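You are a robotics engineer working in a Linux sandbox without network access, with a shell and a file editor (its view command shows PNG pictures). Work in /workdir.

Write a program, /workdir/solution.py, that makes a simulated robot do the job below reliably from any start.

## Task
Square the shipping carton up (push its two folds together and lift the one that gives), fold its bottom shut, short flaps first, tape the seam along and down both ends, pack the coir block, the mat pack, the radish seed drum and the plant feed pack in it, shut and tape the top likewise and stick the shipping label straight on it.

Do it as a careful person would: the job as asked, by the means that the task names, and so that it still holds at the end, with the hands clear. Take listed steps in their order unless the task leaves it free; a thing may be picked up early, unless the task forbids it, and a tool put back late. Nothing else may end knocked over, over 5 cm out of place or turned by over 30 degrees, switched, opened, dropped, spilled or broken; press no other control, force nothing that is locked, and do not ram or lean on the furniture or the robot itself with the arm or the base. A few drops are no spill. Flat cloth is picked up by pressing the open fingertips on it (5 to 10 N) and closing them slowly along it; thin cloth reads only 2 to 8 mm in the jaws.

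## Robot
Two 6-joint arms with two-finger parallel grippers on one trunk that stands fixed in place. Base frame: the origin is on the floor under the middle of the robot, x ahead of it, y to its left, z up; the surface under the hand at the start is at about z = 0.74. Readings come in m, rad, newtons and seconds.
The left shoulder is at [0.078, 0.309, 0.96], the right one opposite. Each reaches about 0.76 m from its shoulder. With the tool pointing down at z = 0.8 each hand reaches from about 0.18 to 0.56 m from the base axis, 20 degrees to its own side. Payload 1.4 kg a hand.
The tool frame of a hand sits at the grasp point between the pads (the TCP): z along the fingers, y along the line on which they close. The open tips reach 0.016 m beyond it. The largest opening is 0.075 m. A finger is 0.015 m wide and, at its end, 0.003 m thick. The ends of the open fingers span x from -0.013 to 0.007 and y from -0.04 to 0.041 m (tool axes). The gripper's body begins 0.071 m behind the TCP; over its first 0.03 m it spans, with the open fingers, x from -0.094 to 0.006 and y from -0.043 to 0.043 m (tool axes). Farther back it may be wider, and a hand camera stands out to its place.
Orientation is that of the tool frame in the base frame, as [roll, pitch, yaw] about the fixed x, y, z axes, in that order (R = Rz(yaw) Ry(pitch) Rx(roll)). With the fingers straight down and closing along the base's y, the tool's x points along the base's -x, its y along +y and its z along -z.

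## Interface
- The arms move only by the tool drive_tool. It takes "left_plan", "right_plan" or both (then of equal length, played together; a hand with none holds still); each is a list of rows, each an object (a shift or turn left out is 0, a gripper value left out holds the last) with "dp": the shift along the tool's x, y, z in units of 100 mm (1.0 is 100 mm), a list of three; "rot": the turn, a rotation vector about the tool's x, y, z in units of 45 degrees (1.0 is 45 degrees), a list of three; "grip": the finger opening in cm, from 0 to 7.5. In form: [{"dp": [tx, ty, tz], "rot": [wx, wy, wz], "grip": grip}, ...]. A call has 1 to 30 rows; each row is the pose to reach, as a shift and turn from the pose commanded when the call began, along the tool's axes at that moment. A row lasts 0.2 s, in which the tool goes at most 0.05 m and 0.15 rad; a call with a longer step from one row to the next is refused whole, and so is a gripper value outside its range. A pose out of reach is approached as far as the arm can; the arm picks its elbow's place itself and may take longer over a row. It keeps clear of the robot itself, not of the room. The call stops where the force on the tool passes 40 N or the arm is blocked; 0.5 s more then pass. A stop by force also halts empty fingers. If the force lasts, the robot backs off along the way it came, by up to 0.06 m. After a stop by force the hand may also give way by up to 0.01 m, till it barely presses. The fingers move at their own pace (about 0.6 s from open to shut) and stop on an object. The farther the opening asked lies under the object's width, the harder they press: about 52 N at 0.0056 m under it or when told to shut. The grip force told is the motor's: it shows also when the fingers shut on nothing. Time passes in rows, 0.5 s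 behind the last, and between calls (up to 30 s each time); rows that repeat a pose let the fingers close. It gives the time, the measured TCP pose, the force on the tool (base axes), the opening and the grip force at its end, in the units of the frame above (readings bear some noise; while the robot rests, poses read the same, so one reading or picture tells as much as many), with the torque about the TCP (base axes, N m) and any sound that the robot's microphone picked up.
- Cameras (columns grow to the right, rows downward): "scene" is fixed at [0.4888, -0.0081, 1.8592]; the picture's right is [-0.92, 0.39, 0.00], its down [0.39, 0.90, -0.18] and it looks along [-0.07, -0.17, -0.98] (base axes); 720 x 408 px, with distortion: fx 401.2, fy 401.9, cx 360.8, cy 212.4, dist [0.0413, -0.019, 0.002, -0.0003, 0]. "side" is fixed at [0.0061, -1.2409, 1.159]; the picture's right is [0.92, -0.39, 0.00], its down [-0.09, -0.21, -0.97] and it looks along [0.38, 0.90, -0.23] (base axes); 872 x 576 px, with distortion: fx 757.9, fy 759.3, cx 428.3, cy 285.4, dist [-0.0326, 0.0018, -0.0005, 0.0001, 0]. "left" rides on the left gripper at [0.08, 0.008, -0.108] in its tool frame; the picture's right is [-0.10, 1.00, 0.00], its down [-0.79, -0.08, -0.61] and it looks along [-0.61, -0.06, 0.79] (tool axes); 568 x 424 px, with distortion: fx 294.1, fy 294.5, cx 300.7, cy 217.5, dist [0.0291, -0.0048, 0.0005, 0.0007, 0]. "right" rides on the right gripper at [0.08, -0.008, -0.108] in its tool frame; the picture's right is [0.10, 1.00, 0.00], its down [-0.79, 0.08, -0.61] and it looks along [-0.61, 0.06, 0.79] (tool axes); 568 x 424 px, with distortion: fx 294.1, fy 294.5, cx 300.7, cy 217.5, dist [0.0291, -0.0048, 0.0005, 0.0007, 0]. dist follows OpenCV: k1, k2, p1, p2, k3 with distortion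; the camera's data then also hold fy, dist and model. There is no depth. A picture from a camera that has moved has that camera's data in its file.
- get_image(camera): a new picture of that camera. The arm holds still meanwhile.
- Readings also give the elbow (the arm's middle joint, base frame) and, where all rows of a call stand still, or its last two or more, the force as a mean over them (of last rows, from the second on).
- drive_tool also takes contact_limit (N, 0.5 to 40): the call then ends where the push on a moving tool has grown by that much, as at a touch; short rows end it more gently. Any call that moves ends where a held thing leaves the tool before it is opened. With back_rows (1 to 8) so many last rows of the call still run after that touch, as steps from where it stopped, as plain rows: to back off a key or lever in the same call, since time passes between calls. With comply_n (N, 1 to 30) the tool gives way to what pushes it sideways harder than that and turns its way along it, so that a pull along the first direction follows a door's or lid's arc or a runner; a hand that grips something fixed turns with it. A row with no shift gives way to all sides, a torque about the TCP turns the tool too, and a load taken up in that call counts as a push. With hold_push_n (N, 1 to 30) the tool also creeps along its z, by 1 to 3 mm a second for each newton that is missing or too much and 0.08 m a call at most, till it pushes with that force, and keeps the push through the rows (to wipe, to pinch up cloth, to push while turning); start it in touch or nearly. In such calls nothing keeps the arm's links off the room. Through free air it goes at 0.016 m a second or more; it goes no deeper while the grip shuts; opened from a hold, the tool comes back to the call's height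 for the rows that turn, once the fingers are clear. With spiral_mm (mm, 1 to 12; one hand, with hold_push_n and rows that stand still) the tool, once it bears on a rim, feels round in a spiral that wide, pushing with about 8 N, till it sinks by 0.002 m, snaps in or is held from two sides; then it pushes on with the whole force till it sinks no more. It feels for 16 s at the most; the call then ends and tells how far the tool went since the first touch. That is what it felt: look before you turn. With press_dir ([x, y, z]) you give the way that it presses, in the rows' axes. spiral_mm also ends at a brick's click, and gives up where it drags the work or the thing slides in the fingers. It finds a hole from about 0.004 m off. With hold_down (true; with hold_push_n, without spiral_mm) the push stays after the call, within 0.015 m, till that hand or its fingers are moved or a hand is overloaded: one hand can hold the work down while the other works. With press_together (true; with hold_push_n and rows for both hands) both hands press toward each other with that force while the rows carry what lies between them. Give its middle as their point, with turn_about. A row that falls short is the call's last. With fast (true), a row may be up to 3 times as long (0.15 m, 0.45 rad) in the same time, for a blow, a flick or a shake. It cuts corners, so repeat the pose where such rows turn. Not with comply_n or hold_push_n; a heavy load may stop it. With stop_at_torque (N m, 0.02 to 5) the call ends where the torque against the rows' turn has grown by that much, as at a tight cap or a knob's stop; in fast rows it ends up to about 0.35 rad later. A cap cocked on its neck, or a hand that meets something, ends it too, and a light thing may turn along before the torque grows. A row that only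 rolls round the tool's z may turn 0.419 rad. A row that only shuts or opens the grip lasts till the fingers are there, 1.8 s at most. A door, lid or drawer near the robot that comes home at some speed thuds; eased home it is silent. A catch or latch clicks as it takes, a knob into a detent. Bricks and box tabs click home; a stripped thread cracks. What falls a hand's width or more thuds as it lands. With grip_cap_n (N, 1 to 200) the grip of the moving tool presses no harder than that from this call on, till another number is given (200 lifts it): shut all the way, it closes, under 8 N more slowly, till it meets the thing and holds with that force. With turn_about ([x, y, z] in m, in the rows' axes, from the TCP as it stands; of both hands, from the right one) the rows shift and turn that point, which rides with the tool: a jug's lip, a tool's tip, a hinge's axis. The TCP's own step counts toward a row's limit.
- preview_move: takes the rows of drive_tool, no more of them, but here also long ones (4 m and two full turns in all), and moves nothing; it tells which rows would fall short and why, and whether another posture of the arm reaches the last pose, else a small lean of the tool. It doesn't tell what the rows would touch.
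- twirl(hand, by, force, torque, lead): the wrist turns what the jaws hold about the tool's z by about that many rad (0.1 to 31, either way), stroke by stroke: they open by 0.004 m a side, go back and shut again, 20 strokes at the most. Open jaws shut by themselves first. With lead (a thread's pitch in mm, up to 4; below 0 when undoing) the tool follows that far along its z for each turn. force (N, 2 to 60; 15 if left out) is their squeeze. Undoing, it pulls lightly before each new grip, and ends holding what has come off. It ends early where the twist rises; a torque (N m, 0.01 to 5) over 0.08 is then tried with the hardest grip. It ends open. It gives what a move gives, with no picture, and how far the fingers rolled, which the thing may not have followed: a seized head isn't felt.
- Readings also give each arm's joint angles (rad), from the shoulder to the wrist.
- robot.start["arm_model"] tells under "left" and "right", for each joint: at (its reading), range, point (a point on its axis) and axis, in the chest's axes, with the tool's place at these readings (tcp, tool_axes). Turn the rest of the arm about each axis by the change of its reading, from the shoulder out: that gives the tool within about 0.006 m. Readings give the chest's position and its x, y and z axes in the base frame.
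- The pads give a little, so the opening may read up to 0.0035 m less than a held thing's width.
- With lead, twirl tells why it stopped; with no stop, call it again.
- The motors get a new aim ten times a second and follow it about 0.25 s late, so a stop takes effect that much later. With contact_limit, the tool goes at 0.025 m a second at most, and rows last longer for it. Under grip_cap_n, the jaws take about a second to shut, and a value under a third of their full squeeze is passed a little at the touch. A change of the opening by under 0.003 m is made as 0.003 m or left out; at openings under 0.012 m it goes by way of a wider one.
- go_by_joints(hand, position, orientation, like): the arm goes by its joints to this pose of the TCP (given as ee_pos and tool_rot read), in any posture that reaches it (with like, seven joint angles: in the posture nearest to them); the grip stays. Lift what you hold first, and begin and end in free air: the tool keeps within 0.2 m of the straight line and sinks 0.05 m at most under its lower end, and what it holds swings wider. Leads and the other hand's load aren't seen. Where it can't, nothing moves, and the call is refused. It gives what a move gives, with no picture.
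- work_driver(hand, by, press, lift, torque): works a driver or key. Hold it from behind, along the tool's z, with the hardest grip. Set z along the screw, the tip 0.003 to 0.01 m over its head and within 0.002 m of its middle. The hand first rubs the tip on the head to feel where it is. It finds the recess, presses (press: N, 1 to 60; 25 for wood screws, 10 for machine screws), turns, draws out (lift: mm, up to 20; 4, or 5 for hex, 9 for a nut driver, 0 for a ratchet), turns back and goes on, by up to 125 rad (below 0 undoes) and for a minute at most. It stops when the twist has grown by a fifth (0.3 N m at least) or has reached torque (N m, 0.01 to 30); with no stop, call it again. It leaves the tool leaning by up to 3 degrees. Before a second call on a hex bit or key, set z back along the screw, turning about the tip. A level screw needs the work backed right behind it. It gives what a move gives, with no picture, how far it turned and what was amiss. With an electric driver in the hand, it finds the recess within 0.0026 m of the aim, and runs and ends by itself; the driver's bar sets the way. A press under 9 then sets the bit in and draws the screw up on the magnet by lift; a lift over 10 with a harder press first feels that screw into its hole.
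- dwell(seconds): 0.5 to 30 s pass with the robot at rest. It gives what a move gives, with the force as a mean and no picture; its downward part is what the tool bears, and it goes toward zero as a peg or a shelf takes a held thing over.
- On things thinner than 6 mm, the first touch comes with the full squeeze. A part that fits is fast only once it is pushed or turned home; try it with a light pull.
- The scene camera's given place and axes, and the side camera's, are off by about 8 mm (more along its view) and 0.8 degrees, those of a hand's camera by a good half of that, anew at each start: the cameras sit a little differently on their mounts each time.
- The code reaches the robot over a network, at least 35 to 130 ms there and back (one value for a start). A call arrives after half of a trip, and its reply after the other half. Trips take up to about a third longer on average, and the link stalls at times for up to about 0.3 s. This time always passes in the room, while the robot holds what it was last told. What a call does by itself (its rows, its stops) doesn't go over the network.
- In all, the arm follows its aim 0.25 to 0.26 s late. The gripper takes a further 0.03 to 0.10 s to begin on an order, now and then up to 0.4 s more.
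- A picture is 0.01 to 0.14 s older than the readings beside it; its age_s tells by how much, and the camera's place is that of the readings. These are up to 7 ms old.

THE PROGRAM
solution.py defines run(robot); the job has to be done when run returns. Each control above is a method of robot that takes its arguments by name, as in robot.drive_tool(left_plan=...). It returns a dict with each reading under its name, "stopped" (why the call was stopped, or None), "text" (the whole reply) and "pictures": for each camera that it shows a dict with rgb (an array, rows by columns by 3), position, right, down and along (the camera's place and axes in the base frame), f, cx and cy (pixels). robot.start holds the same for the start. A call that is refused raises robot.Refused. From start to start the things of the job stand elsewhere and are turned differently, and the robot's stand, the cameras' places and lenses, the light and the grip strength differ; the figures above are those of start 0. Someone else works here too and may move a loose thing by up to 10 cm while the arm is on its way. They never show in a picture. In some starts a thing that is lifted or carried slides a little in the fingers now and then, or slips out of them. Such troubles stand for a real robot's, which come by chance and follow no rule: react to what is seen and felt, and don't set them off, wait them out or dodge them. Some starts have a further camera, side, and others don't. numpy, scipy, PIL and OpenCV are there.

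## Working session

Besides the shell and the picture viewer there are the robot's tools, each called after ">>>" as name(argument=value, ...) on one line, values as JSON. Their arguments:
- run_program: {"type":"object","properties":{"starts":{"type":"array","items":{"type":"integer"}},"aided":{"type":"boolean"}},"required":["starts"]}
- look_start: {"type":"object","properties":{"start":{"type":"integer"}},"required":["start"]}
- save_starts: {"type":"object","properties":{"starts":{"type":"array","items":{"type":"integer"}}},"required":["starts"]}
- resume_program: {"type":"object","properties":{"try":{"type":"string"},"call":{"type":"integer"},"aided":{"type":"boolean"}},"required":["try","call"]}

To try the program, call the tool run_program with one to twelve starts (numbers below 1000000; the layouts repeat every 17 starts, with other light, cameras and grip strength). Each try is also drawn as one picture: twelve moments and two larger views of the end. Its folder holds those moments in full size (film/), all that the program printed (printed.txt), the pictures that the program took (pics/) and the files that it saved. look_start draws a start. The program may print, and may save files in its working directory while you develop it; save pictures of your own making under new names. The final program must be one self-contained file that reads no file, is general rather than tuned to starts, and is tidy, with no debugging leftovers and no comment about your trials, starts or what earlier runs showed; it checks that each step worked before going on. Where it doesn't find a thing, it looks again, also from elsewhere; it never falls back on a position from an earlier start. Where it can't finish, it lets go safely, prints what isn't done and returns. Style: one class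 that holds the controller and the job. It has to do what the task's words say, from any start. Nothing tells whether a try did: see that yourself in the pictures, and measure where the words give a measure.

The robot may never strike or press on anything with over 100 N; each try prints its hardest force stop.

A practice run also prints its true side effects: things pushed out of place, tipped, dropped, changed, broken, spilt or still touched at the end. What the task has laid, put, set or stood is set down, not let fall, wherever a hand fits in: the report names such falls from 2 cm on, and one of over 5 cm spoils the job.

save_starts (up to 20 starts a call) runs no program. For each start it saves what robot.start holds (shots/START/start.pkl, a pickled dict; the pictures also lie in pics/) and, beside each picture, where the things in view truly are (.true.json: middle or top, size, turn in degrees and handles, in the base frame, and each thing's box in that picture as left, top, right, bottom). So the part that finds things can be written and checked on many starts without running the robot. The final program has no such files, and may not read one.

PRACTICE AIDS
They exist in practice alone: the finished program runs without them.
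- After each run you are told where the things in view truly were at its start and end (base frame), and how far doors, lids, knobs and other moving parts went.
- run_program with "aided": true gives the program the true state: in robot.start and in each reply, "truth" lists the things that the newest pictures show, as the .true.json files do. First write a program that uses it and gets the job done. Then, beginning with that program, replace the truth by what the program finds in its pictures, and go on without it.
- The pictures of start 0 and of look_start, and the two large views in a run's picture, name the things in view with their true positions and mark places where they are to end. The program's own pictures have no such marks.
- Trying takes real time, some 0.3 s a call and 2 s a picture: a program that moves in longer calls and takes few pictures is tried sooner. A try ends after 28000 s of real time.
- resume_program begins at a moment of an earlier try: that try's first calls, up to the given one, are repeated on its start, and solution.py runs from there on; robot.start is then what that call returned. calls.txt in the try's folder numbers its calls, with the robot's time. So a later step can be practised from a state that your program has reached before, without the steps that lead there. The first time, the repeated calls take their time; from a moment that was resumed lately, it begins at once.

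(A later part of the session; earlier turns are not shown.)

```bash
cd /workdir && cat src/50_find.py src/70_tape.py
```

```text
    # ------------------------------------------------------------ finding the things

    def spot(self, name, views, reach=None, leeway=0.0):
        """Looks for a thing in pictures, anywhere or within reach of where it last was. Gives the best match and notes it, if it is sure."""
        known = self.things.get(name)
        others = [box for other, thing in (self.things | self.packed).items() if name not in (other, "carton") for box in solid(thing)]
        views = [changed(view, nearness=nearness(view, others)) for view in views]

        def allowed(p):
            on_table = self.inside_table(p) > -0.02 if self.table and name not in ("table", "leaflet") else p[:, 0] > 0
            return on_table & (norm(p - known.p) < reach) if reach else on_table

        def match(size, looks, doubt=0.0):
            best = search(views, looks, self.table_z + {"gun": 0.029, "carton": 0.006}.get(name, 0),
                          allowed, range(-60, 61, 8) if name in ("table", "leaflet") else range(0, 360, 15))
            return changed(best, kind=name, size=size, score=best.score - doubt, angle=2, flaps={})

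        tipped = fallen_looks(name) if name in GOODS and name in self.fallen else []
        found = max([match(GOODS.get(name), LOOKS[name])] + [match(*way, 0.1) for way in tipped], key=lambda best: best.score)
        found.sure = found.score > SURE[name] and found.seen > (0.2 if name in ("table", "leaflet") else 0.7)
        log('   spot', self.tell_spot(name, found, found.sure))
        if found.sure and name == "table":
            self.table = found
        elif found.sure and not (leeway and norm(found.p - known.p) < leeway):
            self.things[name] = found
        return found

    def spot_best(self, name, *sets, **options):
        return any(self.spot(name, views, **options).sure for views in sets)

    def hunt(self, name):
        """Looks for a thing from above, and with the hands' cameras at whatever is like it and all over the table."""
        self.stow(*SIDE)
        views, seen = [self.look("scene")], []
        guess = self.things[name].p if name in self.things else vec(0.4, {"gun": -0.5, "feeder": 0.4}.get(name, 0), self.table_z)
        unseen = sorted((vec(*arm_foot(hand)[:2], self.table_z) + far * rot(Z, side * azimuth)[:, 0] for (hand, side), (far, azimuth)
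                         in product(SIDE.items(), ((0.4, -40), (0.6, -20), (0.3, 0), (0.55, 15), (0.42, 40), (0.38, 70)))),
                        key=lambda point: -norm(point - guess)) + [guess]
        while unseen:
            found = self.spot(name, views if self.mounts["scene"].any() else views[-1:])
            checked = any(norm(found.p - point) < 0.1 for point in seen)
            if found.sure and (checked or name not in GOODS):
                return
            seen.append(found.p if seen and found.score > 0.55 and not checked else unseen.pop())
            hand = self.nearer_hand(seen[-1])
            with suppress(Trouble):
                self.stow(OTHER[hand])
                self.aim_camera(hand, seen[-1], seen[-1] - arm_foot(hand) - 0.5 * Z, 0.38)
                views.append(self.look(hand))
        raise Trouble(f"the {name} is nowhere to be seen")

    @staticmethod
    def nearer_hand(point):
        return "left" if point[1] > 0 else "right"

    def survey(self):
        """Finds everything on the table, and calibrates arms and cameras on the flat carton."""
        self.stow(*SIDE)
        views = [self.first_view, self.look("scene")]
        for name in LOOKS:
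            self.spot(name, views)
        if "carton" not in self.things:
            self.hunt("carton")
        for hand in SIDE:
            for way in self.survey_poses(hand, 12):
                with suppress(Trouble):
                    self.travel(**{hand: way})
                    views.append(self.look(hand))
            self.stow(hand)
        for _ in range(2):
            self.orient_flat_carton(views)
            fit = self.calibrate(views)
        log('   calibrated', fit)
        if fit < 0.6:
            raise Trouble("the pictures of the flat carton do not agree")
        missing = [name for name in LOOKS if name != "carton" and not self.spot_best(name, views[:2], views)]
        for name in missing:
            self.things.pop(name, None)
            self.hunt(name)

    def orient_flat_carton(self, views):
        """The slit between the upper flaps lies off the middle, away from the fold that gives."""
        carton = self.things["carton"]
        slits = vec(*product(np.linspace(0.02, 0.04, 21), (-0.11, -0.09, -0.07, 0.07, 0.09, 0.11), (0.005,))).reshape(21, 6, 3)
        depth = np.zeros(2)
        for view, k in product(views, (0, 1)):
            pixels = project(view, carton.p + slits @ (carton.R @ rot(Z, 180 * k)).T)
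            if sample(view.open, pixels).all() and (view.camera == "scene" or self.mounts[view.camera].any()):
                light = sample(view.tints[..., 0], pixels).mean(1)
                depth[k] += np.median(light) - light.min()
        log('   slit', depth)
        self.things["carton"] = changed(carton, R=carton.R @ rot(Z, 180 * (depth[0] > depth[1])))

    def fit_carton(self, views, guess, reaches):
        """Fits the carton's place, squareness and loose flaps to its outline. Its score is the share of the outline that shows."""
        loose = [(wall, end) for wall in WALLS for end in (-1, 1) if end not in self.taped and guess.angle > 5]
        spread = np.r_[0.03, 0.03, 0.002, 15, 0.5 if self.taped or guess.angle < 5 else 15, [6] * len(loose)]
        others = [box for name, thing in self.things.items() if name != "carton" for box in solid(thing)]

        def model(x):
            carton = changed(guess, R=rot(Z, x[3]) @ guess.R, angle=guess.angle + x[4])
            low = min(plate.centre @ carton.R[2] - np.abs(carton.R[2] @ plate.axes) @ plate.half
                      for key, plate in carton_plates(carton).items() if key in WALLS or key in loose and abs(carton.R[2, 1]) > 0.5)
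            carton.p = vec(*guess.p[:2], self.table_z - low + CARD * (bool(self.taped) and carton.R[2, 1] > 0.5)) + x[:3]
            carton.flaps = guess.flaps | {key: guess.flaps.get(key, 0) + turn for key, turn in zip(loose, x[5:])}
            return carton, placed(carton_plates(carton).values(), carton.p, carton.R)

        def misses(x):
            boxes = model(x)[1]
            return np.concatenate([((project(view, spots(boxes, which, local)) - found) * normal).sum(1)
                                   for view, which, local, found, normal in matches])

        x = np.zeros(len(spread))
        for reach in reaches:
            boxes, matches, count = model(x)[1], [], 1
            for view in views:
                which, local, normal = outline(view, boxes)
                points = spots(boxes, which, local)
                pixels = project(view, points)
                offset, fall = find_steps(view, pixels, normal, reach if view.camera in SIDE else max(reach / 2.5, 3))
                shown = ~behind(view.p, points, others) & (sample(view.open, pixels + vec(-5, 0, 5)[:, None, None] * normal).min(0) > 0.5)
                good, count = shown & (fall > 0.18), count + shown.sum()
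                matches.append((view, which[good], local[good], (pixels + offset[:, None] * normal)[good], normal[good]))
            x = improve(misses, x, spread, reach / 4, 0.15)
        return changed(model(x)[0], score=np.sum(np.abs(misses(x)) < 2) / count, count=count)

    def scan_flap(self, views, carton, key):
        """The angle at which the free edges of a flap show, if that is clearly another than the one assumed."""
        others = placed([plate for other, plate in carton_plates(carton).items() if other != key], carton.p, carton.R)
        places = np.vstack([np.linspace((-0.9, 1, 0), (0.9, 1, 0), 16), *[np.linspace((side, -0.2, 0), (side, 0.9, 0), 6) for side in (-1, 1)]])
        assumed, angles, scores = carton.flaps[key], np.arange(-60, 96, 2), []
        for angle in angles:
            flap = placed([carton_plates(changed(carton, flaps={key: angle}))[key]], carton.p, carton.R)[0]
            points, along = flap.centre + places * (1, key[1], 1) * flap.half @ flap.axes.T, flap.axes.T[[0] * 16 + [1] * 12]
            weights = [sample(view.open, project(view, points)) * ~behind(view.p, points, others) for view in views]
            scores.append((np.sum(np.multiply(weights, [edginess(view, points, along) for view in views])) + 4) / (np.sum(weights) + 12))
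        needed = max(np.max(scores, where=np.abs(angles - assumed) < 7, initial=0) + 0.12, 0.71 if assumed > 75 else 0.57)
        return angles[np.argmax(scores)] if max(scores) > needed else assumed

    def find_carton(self, views, before):
        """Finds the carton as the last step should have left it or, failing that, as it may be instead."""
        expected, reaches = self.things["carton"], (24, 14, 8, 5, 3)

        def anywhere(guess):
            points = np.vstack([lattice(plate._replace(half=plate.half * (0.93, 0.93, 0)), 3)[::3] for plate in carton_plates(guess).values()])
            found = search(views, [("card", points @ guess.R.T)], guess.p[2], lambda p: norm(p - guess.p) < (0.2 if best.score > 0.3 else 0.35), range(-90, 90, 10))
            return self.fit_carton(views, changed(guess, p=found.p, R=found.R @ guess.R) if found.score else guess, reaches)

        best = self.fit_carton(views, expected, reaches)
        if best.score < 0.75:
            guesses = [expected, before]
            if abs(expected.R[2, 2]) > 0.5:
                guesses += [changed(expected, angle=angle, p=vec(*expected.p[:2], self.table_z + CARD + WIDTH / 2 * sin(angle))) for angle in (20, 40, 60)]
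            fits = [best, self.fit_carton(views, before, reaches), *map(anywhere, guesses)]
            log('   guesses', [round(fit.score, 2) for fit in fits])
            best = max(fits, key=lambda fit: fit.score + 0.03 * (fit is fits[0]))
        end = round(best.R[2, 1])
        if end and end not in self.taped:
            flaps = best.flaps | {(wall, end): self.scan_flap(views, best, (wall, end)) for wall in WALLS}
            best = best if flaps == best.flaps else self.fit_carton(views, changed(best, flaps=flaps), reaches[2:])
        log('   carton', self.tell_carton(best))
        if best.score < 0.45:
            raise Trouble("the carton is not to be made out")
        self.things["carton"] = best

    def watch(self, hand):
        self.aim_camera(hand, self.things["carton"].p, vec(0.4, -0.65 * SIDE[hand], -0.65), 0.36)

    def observe(self, before):
        """Looks at the carton from both sides and from above, and finds the loose things anew."""
        for hand in sorted(SIDE, key=lambda hand: self.aim(hand).p[2]):
            self.watch(hand)
        views = [self.look(camera) for camera in self.mounts]
        self.find_carton(views, before)
        for name in ("gun", *GOODS):
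            if name in self.things:
                near = [view for view in views[:-1] if norm(view.p - self.things[name].p) < 0.5]
                self.spot_best(name, views[-1:], near + views[-1:], reach=0.16, leeway=0.025)
        if self.tries["sticking the label on"]:
            self.label = self.find_label(views)

    def confirm(self, name, *hands):
        """Just before hands meet a thing, looks whether it is still there."""
        known = self.things[name]
        if self.rehearsal:
            return known
        views = [self.look(camera) for camera in (*hands, "scene")]
        if name == "carton":
            found = self.fit_carton(views, known, (10, 5, 3))
            log('   confirm', self.tell_carton(found))
            if found.count > 40 and (found.score < 0.35 or norm(found.p - known.p) > 0.01):
                raise Trouble("the carton has moved")
            return known
        found = trace(views[0], known) if name in GOODS else None
        log('   confirm', found and self.tell_spot(name, changed(found, seen=1), found.score > 0.85))
        if found and found.score > 0.85:
            self.things[name] = found
        elif not self.spot(name, views, 0.16).sure:
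            self.tries[name] += 1
            if self.tries[name] % 2:
                self.missed = name
                raise Trouble(f"the {name} is not where it was")
        elif norm(self.things[name].p - known.p) > 0.02 or np.any(self.things[name].size != known.size):
            raise Trouble(f"the {name} has moved")
        return self.things[name]

    # ------------------------------------------------------------ taping

    def take_gun(self, grasp):
        gun = self.things["gun"]
        self.travel(right=self.raised("right", Way(gun.p + gun.R @ grasp.p, gun.R @ grasp.R, 0.06), 0.06))
        gun = self.confirm("gun", "right")
        way = Way(gun.p + gun.R @ grasp.p, gun.R @ grasp.R)
        self.move(0.06, right=way)
        self.grasp("right", "gun", grasp, 0.022)
        self.gun_home = self.gun_home or gun
        self.bear_gun(grasp)
        self.move(0.08, right=self.raised("right", way, 0.05))

    def bear_gun(self, grasp):
        arm = self.arms["right"]
        arm.held = np.c_[(GUN_BALLS[:, :3] - grasp.p) @ grasp.R, GUN_BALLS[:, 3]]
        arm.weight, arm.weight_at, arm.contact = 4.6, (vec(0.11, 0.015, 0) - grasp.p) @ grasp.R, (ROLLER - grasp.p) @ grasp.R

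    def plain_grasp(self, *guns):
        """A grasp of the gun's handle from behind that serves at all these places."""
        tilt = np.arange(0, 66, 5)
        R = np.array([gun.R for gun in guns]) @ leaning(0, tilt[:, None], 0)
        best = self.rate("right", np.array([gun.p + 0.015 * gun.R[:, 0] for gun in guns]), R, 0.06, (tilt / 50) ** 2,
                         ("table",), ("gun", "arm", *GOODS), spare=0.2)[0]
        return Way(0.015 * X, leaning(0, tilt[best.index], 0))

    def plan_parking(self):
        """A place for the gun, clear of the work, where the hand can take it from the roller's side. It may lie there already."""
        gun = self.things["gun"]
        self.zones.pop("gun", None)
        x, y, yaw = grid(np.arange(0.1, 0.6, 0.02), np.arange(-0.8, -0.2, 0.02), range(-40, 120, 10))
        p, R = np.vstack([gun.p, np.c_[x, y, 0 * x + gun.p[2]]]), np.vstack([[gun.R], rot(Z, yaw)])
        q, room = true_inverse(p + R @ WORKING_GRASP.p, R @ WORKING_GRASP.R, "right", self.arms["right"].error)
        keep = np.flatnonzero((room > 0.06) & (q[:, 5] > 0))
        p, R = p[keep], R[keep]
        centres, radii = p[:, None] + GUN_BALLS[:, :3] @ np.swapaxes(R, 1, 2), GUN_BALLS[:, 3]
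        gap = (self.free_room(centres, ("gun", *GOODS)) - radii).min(1)
        crowd = sum((norm(centres - self.things[name].p) < 0.1).any(1) for name in GOODS if name in self.things)
        cost = 6 * np.maximum(1 - gap / 0.025, 0) ** 2 + 0.3 * crowd + 3 * norm(p - gun.p + 0.1 * (R - gun.R)[..., 0]) + 4 * (keep > 0)
        best = self.rate("right", (p + R @ WORKING_GRASP.p)[:, None], (R @ WORKING_GRASP.R)[:, None], 0.06, cost,
                         ("table",), ("gun", "carton", "arm", *GOODS))[0]
        log('   park', keep[best.index] > 0, p[best.index], heading(R[best.index, :, 0]), gap[best.index], best.room, best.gap)
        place = changed(gun, p=p[best.index], R=R[best.index]) if keep[best.index] else gun
        self.zones["gun"] = Record(boxes=solid(place), balls=vec(*[(*at.p + 0.03 * at.R[:, 0], 0.04) for at in (gun, place)]))
        return place

    def shift_gun(self, place):
        self.take_gun(self.plain_grasp(self.things["gun"], place))
        self.put_down("right", place)

    def gun_at(self, point, lean, push=ZERO):
        """The hand's pose that has the roller's axis at a point in the lid's axes and the handle leaning ahead."""
        lid = self.lid()
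        R = lid.R @ rot(Y, -lean) @ np.column_stack([-Z, X, -Y]) @ WORKING_GRASP.R
        return Way(lid.at(*point) - self.roller_arm(R, lid.R @ push), R, None, lid.R @ push)

    def guide_gun(self, speed, *ways):
        """Moves the gun, while the left hand holds the carton down and pushes it back against the roller."""
        hold = self.aim("left")
        self.move(speed, right=list(ways), left=[hold._replace(push=vec(*-0.45 * way.push[:2], hold.push[2])) for way in ways])

    def roller_arm(self, R, push):
        """From the tool to the roller. The gun yields in the fingers as it pushes."""
        arm = R @ self.arms["right"].contact
        return arm - np.cross(np.cross(arm, push), arm) / GRASP_STIFFNESS

    def roller(self):
        lid, pose = self.lid(), self.pose("right")
        return (pose.p + self.roller_arm(pose.R, self.arms["right"].push) - lid.p) @ lid.R

    def correct_roller(self, error):
        """Notes that the roller lies so far, in the lid's axes, from where the grasp should have put it."""
        self.arms["right"].contact = self.arms["right"].contact + self.lid().R @ error @ self.pose("right").R

    def sight_roller(self):
        """Shows the roller to the left hand's camera, which looks along the seam, to learn where it truly is."""
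        if self.rehearsal:
            return
        empty, lid = self.look("left"), self.lid()
        self.travel(right=self.gun_at((0.145, 0, 0.06), 12))
        self.settle("right")
        change = np.subtract(*(tints(cv2.GaussianBlur(view.rgb, (3, 3), 0.8)) for view in (self.look("left"), empty)))
        y, z = np.mgrid[-60:61, -50:26] / 1000
        pixels = project(empty, lid.p + (self.roller() + np.dstack([0 * y, y, z])) @ lid.R.T)
        roller = np.pad(np.ones((51, 10)), ((8, 8), (9, 0)))
        new = sample(np.minimum(norm(change * np.float32((0.8, 2, 2))), 1) * empty.open, pixels)
        score = cv2.filter2D(new, -1, roller / roller.sum() - (1 - roller) / (1 - roller).sum())
        error = vec(0, y.flat[score.argmax()], z.flat[score.argmax()] + ROLLER_RADIUS)
        log('   check roller', error, score.max())
        if score.max() < 0.3 or norm(error) > 0.035:
            raise Trouble("the roller is not where it should be")
        self.correct_roller(error)

    def roller_miss(self, at, trust=0.004):
        """How far the pressing roller is from a point of its track. It rests on the card, so a miss in that way is an error of the readings."""
        point, _, inward, _ = tape_track(at)
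        if not self.rehearsal:
            self.correct_roller(np.clip((point - self.roller()) @ inward, -trust, trust) * inward)
        miss = point - self.roller()
        if abs(miss @ inward) > 0.015:
            raise Trouble("the roller has left its track")
        return miss - (miss @ inward) * inward

    def land_roller(self, start, at):
        """Lifts the roller and sets it down lightly elsewhere on its track. Pressed round a corner, the soft arm would jump off."""
        point, _, inward, lean = tape_track(at)
        self.guide_gun(0.06, *[self.gun_at(p - 0.011 * way, leans) for p, _, way, leans in map(tape_track, np.linspace(start, at, 6))])
        for _ in range(3):
            miss = point - self.roller()
            log('   hover', miss)
            if norm(miss - (miss @ inward) * inward) < 0.004:
                break
            self.settle("right")
        self.guide_gun(0.04, self.gun_at(point + 0.008 * inward, lean, 1.8 * inward))
        log('   landed', self.roller())
        self.roller_miss(at, 0.01)

    def roll_tape(self, at, until):
        """Presses the roller along a straight part of its track; harder, if the tape is not heard to unroll. Tells all that was heard."""
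        def press(target):
            nonlocal extra
            point, ahead, inward, lean = tape_track(target)
            self.guide_gun(0.05, self.gun_at(point, lean, (target > at) * 0.7 * ahead + (self.tape_force - 1.5 * inward[2]) * inward + extra))
            miss = self.roller_miss(target)
            extra = np.clip(extra + vec(35, 70, 70) * miss, -4, 4)
            log('   roll', target, self.roller(), extra.round(1), mm((self.arms['right'].contact @ WORKING_GRASP.R.T + WORKING_GRASP.p - ROLLER)), self.heard)
            return target - max(0, miss @ ahead - 0.004)

        extra, laid, heard, self.heard = ZERO, at, "", ""
        press(at)
        for _ in range(16):
            heard, self.heard = heard + self.heard, ""
            at = press(min(at + np.clip((until - at) / 2, 0.014, 0.024), until))
            if "rip" in self.heard or self.tape_force > 9 or self.rehearsal:
                laid = at
            if at > laid + 0.021:
                self.tape_force, at = self.tape_force + 1, press(laid)
            elif at > until - 0.003:
                return heard + self.heard
        raise Trouble("the tape gun does not move on")

    def lift_off(self, hand, height=0.03):
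        aim = self.aim(hand)
        self.move(0.06, **{hand: [Way(aim.p, aim.R), Way(aim.p + height * Z, aim.R)]})

    def tape_seam(self):
        """Lays a strip up the far wall, along the seam and down the near wall, and cuts it by leaning the gun back.

        Tells whether the strip was heard to unroll without tearing on the way.
        """
        lid = self.lid()
        self.move(0.08, right=self.gun_at((0.1, 0, 0.04), 0))
        self.land_roller(-0.085, -0.085)
        self.land_roller(-0.085, -0.172)
        heard = [self.roll_tape(-0.172, -0.136).replace("snap", "", 1)]
        self.land_roller(-0.136, -0.091)
        heard.append(self.roll_tape(-0.091, -0.04))
        self.lift_off("left", 0.02)
        R = leaning(lid.yaw - 90, 45, lid.yaw + 90)
        ways = [by_tip(lid.at(0, 0.058, 0.03), R, 0.07), by_tip(lid.at(0, 0.058, 0.004), R, 0.07, -20 * Z)]
        above, aside = map(self.easer("left", ways, range(-10, 11, 5), range(-10, 41, 10)), ways)
        self.travel(left=above)
        self.move(0.05, left=aside)
        heard.append(self.roll_tape(-0.04, 0.091))
        self.land_roller(0.091, 0.143)
        heard.append(self.roll_tape(0.145, 0.161))
        self.roll_tape(0.161, 0.171)
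        whole = all("rip" in sounds and "snap" not in sounds for sounds in heard)
        end, self.heard = tape_track(0.171)[0], ""
        for lean in (38, 30, 22, 14, 5, -5):
            blade = max(0, 0.023 * cos(lean) - 0.012 * sin(lean) - ROLLER_RADIUS)
            self.guide_gun(0.05, self.gun_at(end - blade * X, lean, 3 * X - Z))
            if self.rehearsal or "snap" in self.heard:
                break
        self.move(0.06, right=[self.gun_at(point, lean) for point in (end, end - 0.03 * X, (-0.15, 0, 0.05))])
        self.lift_off("left")
        log('   check tape', whole, lean, self.tape_force, *heard)
        return whole
```

```bash
cd /workdir && cat src/75_goods.py src/78_label.py src/10_shapes.py
```

```text
    # ------------------------------------------------------------ picking and placing

    def raised(self, hand, way, height):
        """The pose so much higher, with the fingers pointing outward as far as the arm needs to get there."""
        p = way.p + height * Z
        R = rot(unit(np.cross(p - arm_foot(hand), Z)), np.arange(0, 60, 3)) @ way.R
        return way._replace(p=p, R=R[np.argmax(true_inverse(p, R, hand, self.arms[hand].error)[1] > 0.15)])

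    def pinch(self, hand, name, offset=0.0, best_tilt=0, leeway=40):
        """The best pose to pinch one of the goods near its top; hold is the pose once the pads have squared it."""
        good, size = self.things[name], self.things[name].size
        yaw, tilt, skew, sway, short = grid(range(0, 360, 15 if is_round(good) else 90 if size[0] - size[1] < 0.004 else 180), range(-20, 71, 5),
                                            (0,) if is_round(good) else range(-30, 31, 10), range(-16, 17, 8), (0,) if offset else (0, 0.14, 0.28))
        yaw = yaw + heading(good.R[:, 0])
        tip = good.p + rot(Z, yaw)[..., 0] * (tilt / 7000 - offset - short * size[0])[:, None] + (size[2] - 0.009 - np.abs(sway) / 3000)[:, None] * Z
        R = rot(Z, yaw + skew) @ rot(X, sway) @ leaning(0, tilt, 0)
        cost = ((tilt - best_tilt) ** 2 + (2.5 * skew) ** 2 + (5 * sway) ** 2) / leeway ** 2 + (short / 0.18) ** 2
        best = self.rate(hand, (tip - R @ TIP)[:, None], R[:, None], 0.075, cost, ("table",), (name, "arm"), ample=0.015, spare=0.2)[0]
        k = best.index
        return changed(best, hand=hand, hold=by_tip(tip[k], leaning(yaw[k], tilt[k], yaw[k])))

    def grasp(self, hand, name, hold, width, force=200):
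        """Shuts the fingers on a thing; hold is the pose that the tool then has in the thing's axes."""
        self.settle(hand)
        self.set_grip(hand, 0, force)
        if abs(self.gap(hand) - width) > 0.008:
            raise Trouble(f"the {name} is not in the fingers")
        self.arms[hand].load = Record(thing=self.things.pop(name), width=width, p=hold.p, R=hold.R)

    def pick(self, name, pinch):
        good, size, hand, way, hold = self.things[name], self.things[name].size, pinch.hand, pinch.ways[0], pinch.hold
        hold = Way((hold.p - good.p) @ good.R, good.R.T @ hold.R)
        self.travel(**{hand: self.raised(hand, Way(way.p - 0.045 * way.R[:, 2], way.R, 0.075), 0.015)})
        way = way._replace(p=way.p + self.confirm(name, hand).p - good.p)
        self.move(0.06, **{hand: way})
        self.grasp(hand, name, hold, size[1], 12)
        balls = np.linspace(-0.5, 0.5, 3)[:, None] * (size[0] - size[1]) * X + size[2] / 2 * Z
        self.arms[hand].held = np.c_[(balls - hold.p) @ hold.R, [0.6 * size[1]] * 3]
        self.move(0.08, **{hand: self.raised(hand, way, 0.06)})

    def release(self, hand, place, wider):
        arm = self.arms[hand]
        self.set_grip(hand, min(arm.load.width + wider, 0.075))
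        self.unload(hand)
        self.things[place.kind] = place

    def unload(self, hand):
        arm = self.arms[hand]
        arm.load, arm.held, arm.weight, arm.contact = None, np.zeros((0, 4)), 0.0, TIP

    def put_down(self, hand, place):
        arm = self.arms[hand]
        way = Way(place.p + place.R @ arm.load.p, place.R @ arm.load.R)
        self.travel(**{hand: self.raised(hand, way, 0.05)})
        self.move(0.05, **{hand: way})
        arm.weight = 0.0
        self.move(**{hand: way._replace(push=-2 * Z)})
        self.release(hand, place, 0.03)
        self.move(**{hand: self.raised(hand, way, 0.06)})

    def in_the_way(self):
        """The goods that lie where the work will be, the worst first, or far off behind it."""
        goods = [self.things[name] for name in GOODS if name in self.things]
        gaps = {good.kind: self.zone_gap(lattice(solid(good)[0], 3)).min() for good in goods}
        far = [good.kind for good in goods if norm((good.p - arm_foot(self.nearer_hand(good.p)))[:2]) > 0.6]
        return sorted((name for name in gaps if name in far or gaps[name] < 0.012 - 0.012 * self.tries[f"moving the {name} aside"]), key=gaps.get)

    def swing(self, name, hand, outward):
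        """Leads one end of an oblong that lies far off and crosswise round toward the hand, by the pad of one finger."""
        good = self.things[name]
        along = good.R[:, 0] * np.sign(good.R[:, 0] @ outward)
        sense = np.sign(np.cross(along, outward)[2])
        first = good.p - good.size[0] / 2 * along - 0.012 * outward + (good.size[2] - 0.008) * Z
        arc = first + np.cumsum(0.013 * rot(Z, -sense * vec(10, 48, 45, 40, 34, 28, 22, 16)) @ along, 0)
        pads = np.vstack([first - 0.012 * along + 0.035 * (Z - outward), first - 0.012 * along, first, arc, arc[-1] + 0.035 * (Z - outward)])
        tilt, roll = (a[:, None] for a in grid(range(20, 71, 3), range(20, 51, 10)))
        R = leaning(heading(pads - arm_foot(hand)), tilt, heading(pads - arm_foot(hand)) + sense * roll)
        best = self.rate(hand, pads - R @ (TIP + 0.0375 * sense * Y), R, 0.075, roll[:, 0] / 50, ("table",), (name, "arm"), ample=0.02, spare=0.2)[0]
        log('   swing', tilt[best.index], roll[best.index], best.room, best.gap)
        self.make_way(OTHER[hand], best.balls)
        self.travel(**{hand: best.ways[0]._replace(grip=0.075)})
        shift = self.confirm(name, hand).p - good.p
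        self.missed = name
        self.move(0.04, **{hand: [way._replace(p=way.p + shift) for way in best.ways[1:]]})

    def relocate(self, name, taker=None):
        """Sets one of the goods down at a free spot, handy for the hand that is to take it next."""
        good = self.things[name]
        size, near = good.size, self.nearer_hand(good.p)
        outward = (good.p - arm_foot(near)) * (1, 1, 0)
        if size[0] > 0.07 and norm(outward) > 0.68 - 0.015 * self.tries[f"moving the {name} aside"] and abs(unit(outward) @ good.R[:, 0]) < cos(50):
            return self.swing(name, near, unit(outward))
        x, y = grid(np.arange(0.2, 0.8, 0.025), np.arange(-0.8, 0.81, 0.025))
        spots = np.c_[x, y, 0 * x + self.table_z]
        around = spots[:, None] + np.vstack([circle(norm(size[:2]) / 2, height)[::3] for height in (0.005, size[2])])
        gap = np.min([self.free_room(around, (name,)).min(1)] + [norm(spots - self.things[other].p) - 0.085
                                                                 for other in GOODS if other in self.things and other != name], 0)

        def plan(hand):
            pinch, away = self.pinch(hand, name), (spots - arm_foot(taker or hand))[:, :2]
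            cost = 6 * np.maximum(1 - gap / 0.04, 0) ** 2 + ((norm(away) - 0.36) / 0.12) ** 2 + 2 * norm(spots - good.p)
            cost += (np.maximum(-SIDE[hand] * y, 0) / 0.1) ** 2
            k, turn = grid(np.argsort(cost + 50 * np.maximum(norm(spots - arm_foot(hand)) - 0.65, 0))[:60], range(-60, 61, 15))
            turns = rot(Z, heading(away[k]) - heading(-pinch.hold.R[:, 0]) + turn)
            p, R = (spots[k] + turns @ (pinch.hold.p - good.p))[:, None] + vec(ZERO, 0.05 * Z), turns[:, None] @ ([pinch.hold.R] * 2)
            put = self.rate(hand, p, R, 0.075, cost[k] + (turn / 70) ** 2, ("table",), (name, "arm"), ample=0.02)[0]
            return Record(cost=pinch.cost + put.cost, pinch=pinch, balls=np.vstack([pinch.balls, put.balls]),
                          place=changed(good, p=spots[k[put.index]], R=turns[put.index] @ good.R))

        best = cheapest(plan, SIDE)
        log('   relocate', best.pinch.hand, best.place.p, best.cost, best.pinch.cost, best.pinch.gap)
        self.make_way(OTHER[best.pinch.hand], best.balls)
        self.pick(name, best.pinch)
        self.put_down(best.pinch.hand, best.place)

    def slot_pose(self, hand, name, slot):
        """How the hand gets lowest over a place in the carton, whose opening is hardly larger than it."""
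        lid, size = self.lid(), self.things[name].size
        oblong = size[0] > 0.07
        yaw, skew, tilt, sway, offset, fall = grid((90, 270) if oblong else range(0, 360, 90), (0,) if oblong else range(-40, 41, 20),
                                                   range(-15, 16, 5), range(-12, 13, 4), (0.015, 0.028) if oblong else (0,), (0.006, 0.013, 0.02, 0.03))
        R = lid.R @ leaning(yaw + skew, tilt, yaw + skew) @ rot(X, sway)
        p = slot + (2 * CARD + fall + size[2] / 2)[:, None] * Z + apply(R, offset[:, None] * X + (0.009 - size[2] / 2) * Z - TIP)
        best = self.rate(hand, p[:, None] + vec(0, 0.02, 0.04, 0.065)[:, None] * Z, np.repeat(R[:, None], 4, 1), size[1] + 0.004,
                         (fall / 0.015) ** 2 + (sway / 20) ** 2 + (tilt / 20) ** 2 + (skew / 60) ** 2, ignore=(name, "arm"), ample=0.01, spare=0.12)[0]
        log('   slot', [a[best.index].item() for a in (yaw, skew, tilt, sway, offset, fall)])
        return changed(best, tilt=tilt[best.index], offset=offset[best.index])

    def pack(self, name):
        """Sets one of the goods in its place in the carton or, if it lies awkwardly for that, somewhere handier first."""
        good, lid = self.things[name], self.lid()
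        slot = vec(*lid.at(*SLOTS[name], 0)[:2], self.table_z)

        def plan(hand):
            put = self.slot_pose(hand, name, slot)
            with suppress(Trouble):
                pinch = self.pinch(hand, name, put.offset, put.tilt, 12)
                if pinch.cost < 3 + 2 * self.tries[f"packing the {name}"]:
                    return Record(cost=put.cost + pinch.cost, hand=hand, put=put, pinch=pinch)
            return Record(cost=put.cost + 10 + 10 * norm(good.p - arm_foot(hand)), hand=hand, pinch=None)

        best = cheapest(plan, SIDE)
        log('   pack', best.hand, best.cost, best.pinch and (round(best.put.cost, 1), round(best.put.gap, 3), round(best.put.room, 2), round(best.pinch.gap, 3)))
        if not best.pinch:
            return self.relocate(name, best.hand)
        hand, (low, *_, high) = best.hand, best.put.ways
        entry = self.raised(hand, low, HEIGHT + FLAP)
        self.stow(OTHER[hand], outward=20)
        self.pick(name, best.pinch)
        self.travel(**{hand: entry})
        self.confirm("carton", hand)
        self.move(0.08, **{hand: high})
        self.settle(hand)
        self.move(0.04, **{hand: low})
        self.release(hand, changed(good, p=slot + 2 * CARD * Z, R=lid.R @ rot(Z, 90)), 0.01)
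        self.packed[name] = self.things.pop(name)
        self.move(0.08, **{hand: [high, entry]})

    # ------------------------------------------------------------ the label

    @staticmethod
    def peel_poses(middle, R, bend, azimuth, flip):
        """Tool poses that pinch the end of a flat label, bent up by bend, and peel it off."""
        bend, azimuth, flip = (np.reshape(a, (-1, 1)) for a in (bend, azimuth, flip))
        chord = (bend + 10 * cos(bend)) * vec(0.03, 0.19, 0.4, 0.7, 1, 1)
        span = LABEL[0] - vec(0.013, 0.015, 0.015, 0.014, 0.013, 0.013)
        tip = np.stack([LABEL[0] / 2 - span * cos(chord), -np.clip(azimuth / 2400, -0.022, 0.022) + 0 * chord,
                        span * sin(chord) + vec(0, 0, 0, 0, 0, 0.04)], -1)
        tool = R @ rot(Y, bend + 0 * chord) @ rot(Z, azimuth) @ np.column_stack([Y, Z, X]) @ rot(Z, flip)
        return middle + tip @ R.T - tool @ TIP, tool

    def label_plans(self, place):
        """Grasps that serve both at the feeder and on the carton."""
        feeder, bend = self.things["feeder"], np.arange(20, 66, 5)
        ends = (feeder.p + feeder.R @ vec(-0.026, 0, FEEDER[2]), feeder.R, 0.045, "feeder"), (place, self.lid().R, 0.02, "carton")
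        for hand, azimuth, flip in product(SIDE, range(-60, 61, 10), (0, 180)):
            cost = ((bend - 35) / 25) ** 2 + (azimuth / 60) ** 2
            with suppress(Trouble):
                take, put = (self.rate(hand, *self.peel_poses(middle, R, bend, azimuth, flip), grip, cost, (name,), ("arm",))[0]
                             for middle, R, grip, name in ends)
                yield Record(cost=take.cost + put.cost, hand=hand, place=place, take=take.ways, put=put.ways,
                             opening=min(0.04 / sin(bend[take.index]), 0.065))

    def press_pose(self, hand, points):
        """Poses of two fingertips that press on points of the lid."""
        way, tilt, flip = (a[:, None] for a in grid(range(-120, 121, 15), range(0, 61, 10), (0, 180)))
        R = self.lid().R @ leaning(way, tilt + np.zeros(len(points)), way + flip)
        return self.rate(hand, points + 0.003 * Z - R @ TIP, R, 0.036, (sin(way) ** 2 + (tilt / 40) ** 2)[:, 0], ("carton",))[0].ways

    def stick_label(self):
        plans = sorted(self.label_plans(self.lid().at(0, 0.02, CARD / 2)), key=lambda plan: plan.cost)[:8]
        best = cheapest(lambda plan: self.rehearse(Packer.lay_label, plan, plan.cost), plans)
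        log('   label', best.choice.hand, best.choice.cost, best.cost, best.room, best.gap, best.apart, best.choice.opening, best.why)
        self.lay_label(best.choice)

    def lay_label(self, plan):
        """One hand peels the label off and rolls it onto the carton; the other holds it there and presses it on."""
        lid, feeder, place = self.lid(), self.things["feeder"], plan.place
        hand, other, first = plan.hand, OTHER[plan.hand], plan.take[0]
        self.stow(other)
        self.travel(**{hand: Way(first.p + feeder.R @ vec(-0.015, 0, 0.035), first.R, plan.opening)})
        self.confirm("feeder", hand)
        self.move(0.04, **{hand: first})
        self.settle(hand)
        self.set_grip(hand, 0.68 * plan.opening)
        self.move(0.04, **{hand: plan.take[1]._replace(grip=0.012)})
        self.set_grip(hand, 0)
        self.move(0.04, **{hand: plan.take[2:]})
        last = plan.take[-1]
        loose = feeder.p + feeder.R @ vec(0.02, 0, FEEDER[2] + 0.06)
        self.arms[hand].held = np.r_[(loose - last.p) @ last.R, 0.045][None]
        self.travel(**{hand: plan.put[-1]})
        self.settle(hand)
        self.move(0.03, **{hand: plan.put[-2:0:-1]})
        self.arms[hand].held = np.zeros((0, 4))
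        above, way = self.press_pose(other, place + 0.03 * lid.R[:, 0] + vec(0.03, 0)[:, None] * Z)
        self.travel(**{other: above._replace(grip=0.036)})
        self.move(0.05, **{other: [way, way._replace(push=-10 * Z)]})
        self.set_grip(hand, 0.015)
        self.shift(hand, -0.04 * lid.R[:, 0], 0.03)
        self.stow(hand)
        self.lift_off(other, 0.015)
        dabs = self.press_pose(other, place + np.linspace(0.05, -0.05, 9)[:, None] * lid.R[:, 0])
        self.travel(**{other: dabs[0]._replace(p=dabs[0].p + 0.015 * Z)})
        self.move(0.07, **{other: [Way(way.p + up * Z, way.R, None, -force * Z) for way in dabs
                                   for up, force in ((0.01, 0), (0, 0), (0, 9), (0, 0), (0.01, 0))]})
        self.lift_off(other)

    def find_label(self, views):
        """The label, if it lies on the lid."""
        lid = self.lid()
        found = search(views, [("white", rim(*LABEL - 0.006, 0)), ("-white", rim(*LABEL + 0.01, 0))], lid.p[2] + CARD / 2,
                       lambda p: norm(p - lid.p) < 0.08)
        log('   check label', found.score, found.score and ((found.p - lid.p) @ lid.R).round(3), found.score and wrap(heading(found.R[:, 0]) - lid.yaw, 180))
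        return found if found.score > 0.68 else None


# ---------------------------------------------------------------- the things

LENGTH, WIDTH, HEIGHT, CARD, FLAP = 0.21, 0.15, 0.101, 0.0035, 0.0765
WALLS = ("front", "right", "back", "left")
LONG, SHORT = WALLS[::2], WALLS[1::2]
GOODS = {"coir block": vec(0.085, 0.052, 0.032), "mat pack": vec(0.095, 0.05, 0.028),
         "radish seed drum": vec(0.05, 0.05, 0.044), "plant feed pack": vec(0.04, 0.04, 0.042)}
SLOTS = {"mat pack": (-0.066, -0.012), "coir block": (0.066, -0.015), "radish seed drum": (0, 0.028), "plant feed pack": (0, -0.034)}
ROLL, ROLLER, ROLLER_RADIUS = vec(0.125, 0.026, 0), vec(0.234, -0.034, 0), 0.012
GUN_BALLS = np.vstack([np.linspace((-0.05, 0, 0, 0.018), (0.06, 0, 0, 0.018), 4), (0.19, -0.01, 0, 0.029), (0.222, -0.028, 0, 0.028),
                       [(*ROLL + 0.03 * rot(Z, angle)[:, 0], 0.029) for angle in range(0, 360, 45)]])
WORKING_GRASP, GRASP_STIFFNESS = Way(0.035 * X, leaning(0, 10, 180)), 32
TABLE, LABEL, FEEDER = vec(0.7, 1.2), vec(0.114, 0.076), vec(0.118, 0.12, 0.075)


def carton_plates(carton):
    """Walls and flaps in the carton's axes: x along the seam, y from bottom to top, z from front to back.

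    Each plate has its x along the crease, its y toward the top and its z outward.
    """
    lean = WIDTH * vec(cos(carton.angle), 0, sin(carton.angle))
    corners = np.array([ZERO, LENGTH * X, LENGTH * X + lean, lean]) - (LENGTH * X + lean) / 2
    plates = {}
    for k, wall in enumerate(WALLS):
        a, b = corners[k], corners[(k + 1) % 4]
        axes = np.column_stack([unit(a - b), Y, np.cross(unit(a - b), Y)])
        middle, half = (a + b) / 2 + CARD / 2 * axes[:, 2], vec(norm(a - b) / 2, HEIGHT / 2 - 0.004 * (k % 2), CARD / 2)
        plates[wall] = Box(middle, half, axes)
        for end in (-1, 1):
            folded = axes @ rot(X, -end * carton.flaps.get((wall, end), 0))
            plates[wall, end] = Box(middle + end * (half[1] * Y + FLAP / 2 * folded[:, 1]),
                                    vec(half[0] - 0.003, FLAP / 2, CARD / 2), folded)
    return plates


def tape_track(at):
    """The roller's way up the far wall, along the seam and down the near wall, measured from the lid's middle.

    Gives the roller's axis, the way ahead, the way into the card and the lean of the gun's handle.
    """
    end, radius = 0.0985, 0.022
    bend = radius * np.pi / 2
    R = rot(Y, np.interp(at, (-end - bend, -end, end, end + bend), (90, 0, 0, -90)))
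    point = radius * R[:, 2] - np.clip(at, -end, end) * X - (0.008 + max(abs(at) - end - bend, 0)) * Z
    return point, -R[:, 0], -R[:, 2], np.interp(at, (-0.02, end + 0.02), (-5, 45))


def solid(thing):
    """Boxes that fill a thing. A carton has its origin in its middle, the gun in its handle, the rest on the table."""
    if thing.kind == "carton":
        boxes = carton_plates(thing).values()
        if thing.angle < 5:
            boxes = [Box(ZERO, vec((LENGTH + WIDTH) / 2, HEIGHT / 2 + FLAP, 0.006), EYE)]
    elif thing.kind == "gun":
        boxes = [Box(ZERO, vec(0.061, 0.011, 0.017), EYE), Box(ROLL, vec(0.05, 0.05, 0.029), EYE),
                 Box(vec(0.2, -0.02, 0), vec(0.048, 0.018, 0.029), rot(Z, -25))]
    elif thing.kind == "leaflet":
        boxes = [Box(vec(0.095, 0, 0.132), vec(0.163, 0.21, 0.004), rot(Y, -55)),
                 Box(vec(0.12, 0, 0.04), vec(0.075, 0.21, 0.04), EYE)]
    elif thing.kind == "feeder":
        boxes = [Box(0.0375 * Z, vec(0.06, 0.06, 0.0375), EYE), Box(vec(-0.07, 0, 0.075), vec(0.014, 0.038, 0.001), EYE)]
    else:
        boxes = [Box(thing.size[2] / 2 * Z, thing.size / 2, EYE)]
    return placed(boxes, thing.p, thing.R)


def changed(thing, **changes):
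    return Record(**{**vars(thing), **changes})


def cheapest(plan, choices, enough=0):
    """The cheapest of the plans that can be made for the choices, or the first one that is cheap enough."""
    plans, fault = [], Trouble("there is no room")
    for choice in choices:
        try:
            plans.append(plan(choice))
        except Trouble as trouble:
            fault = trouble
        if plans and plans[-1].cost < enough:
            break
    if not plans:
        raise fault
    return min(plans, key=lambda made: made.cost)
```

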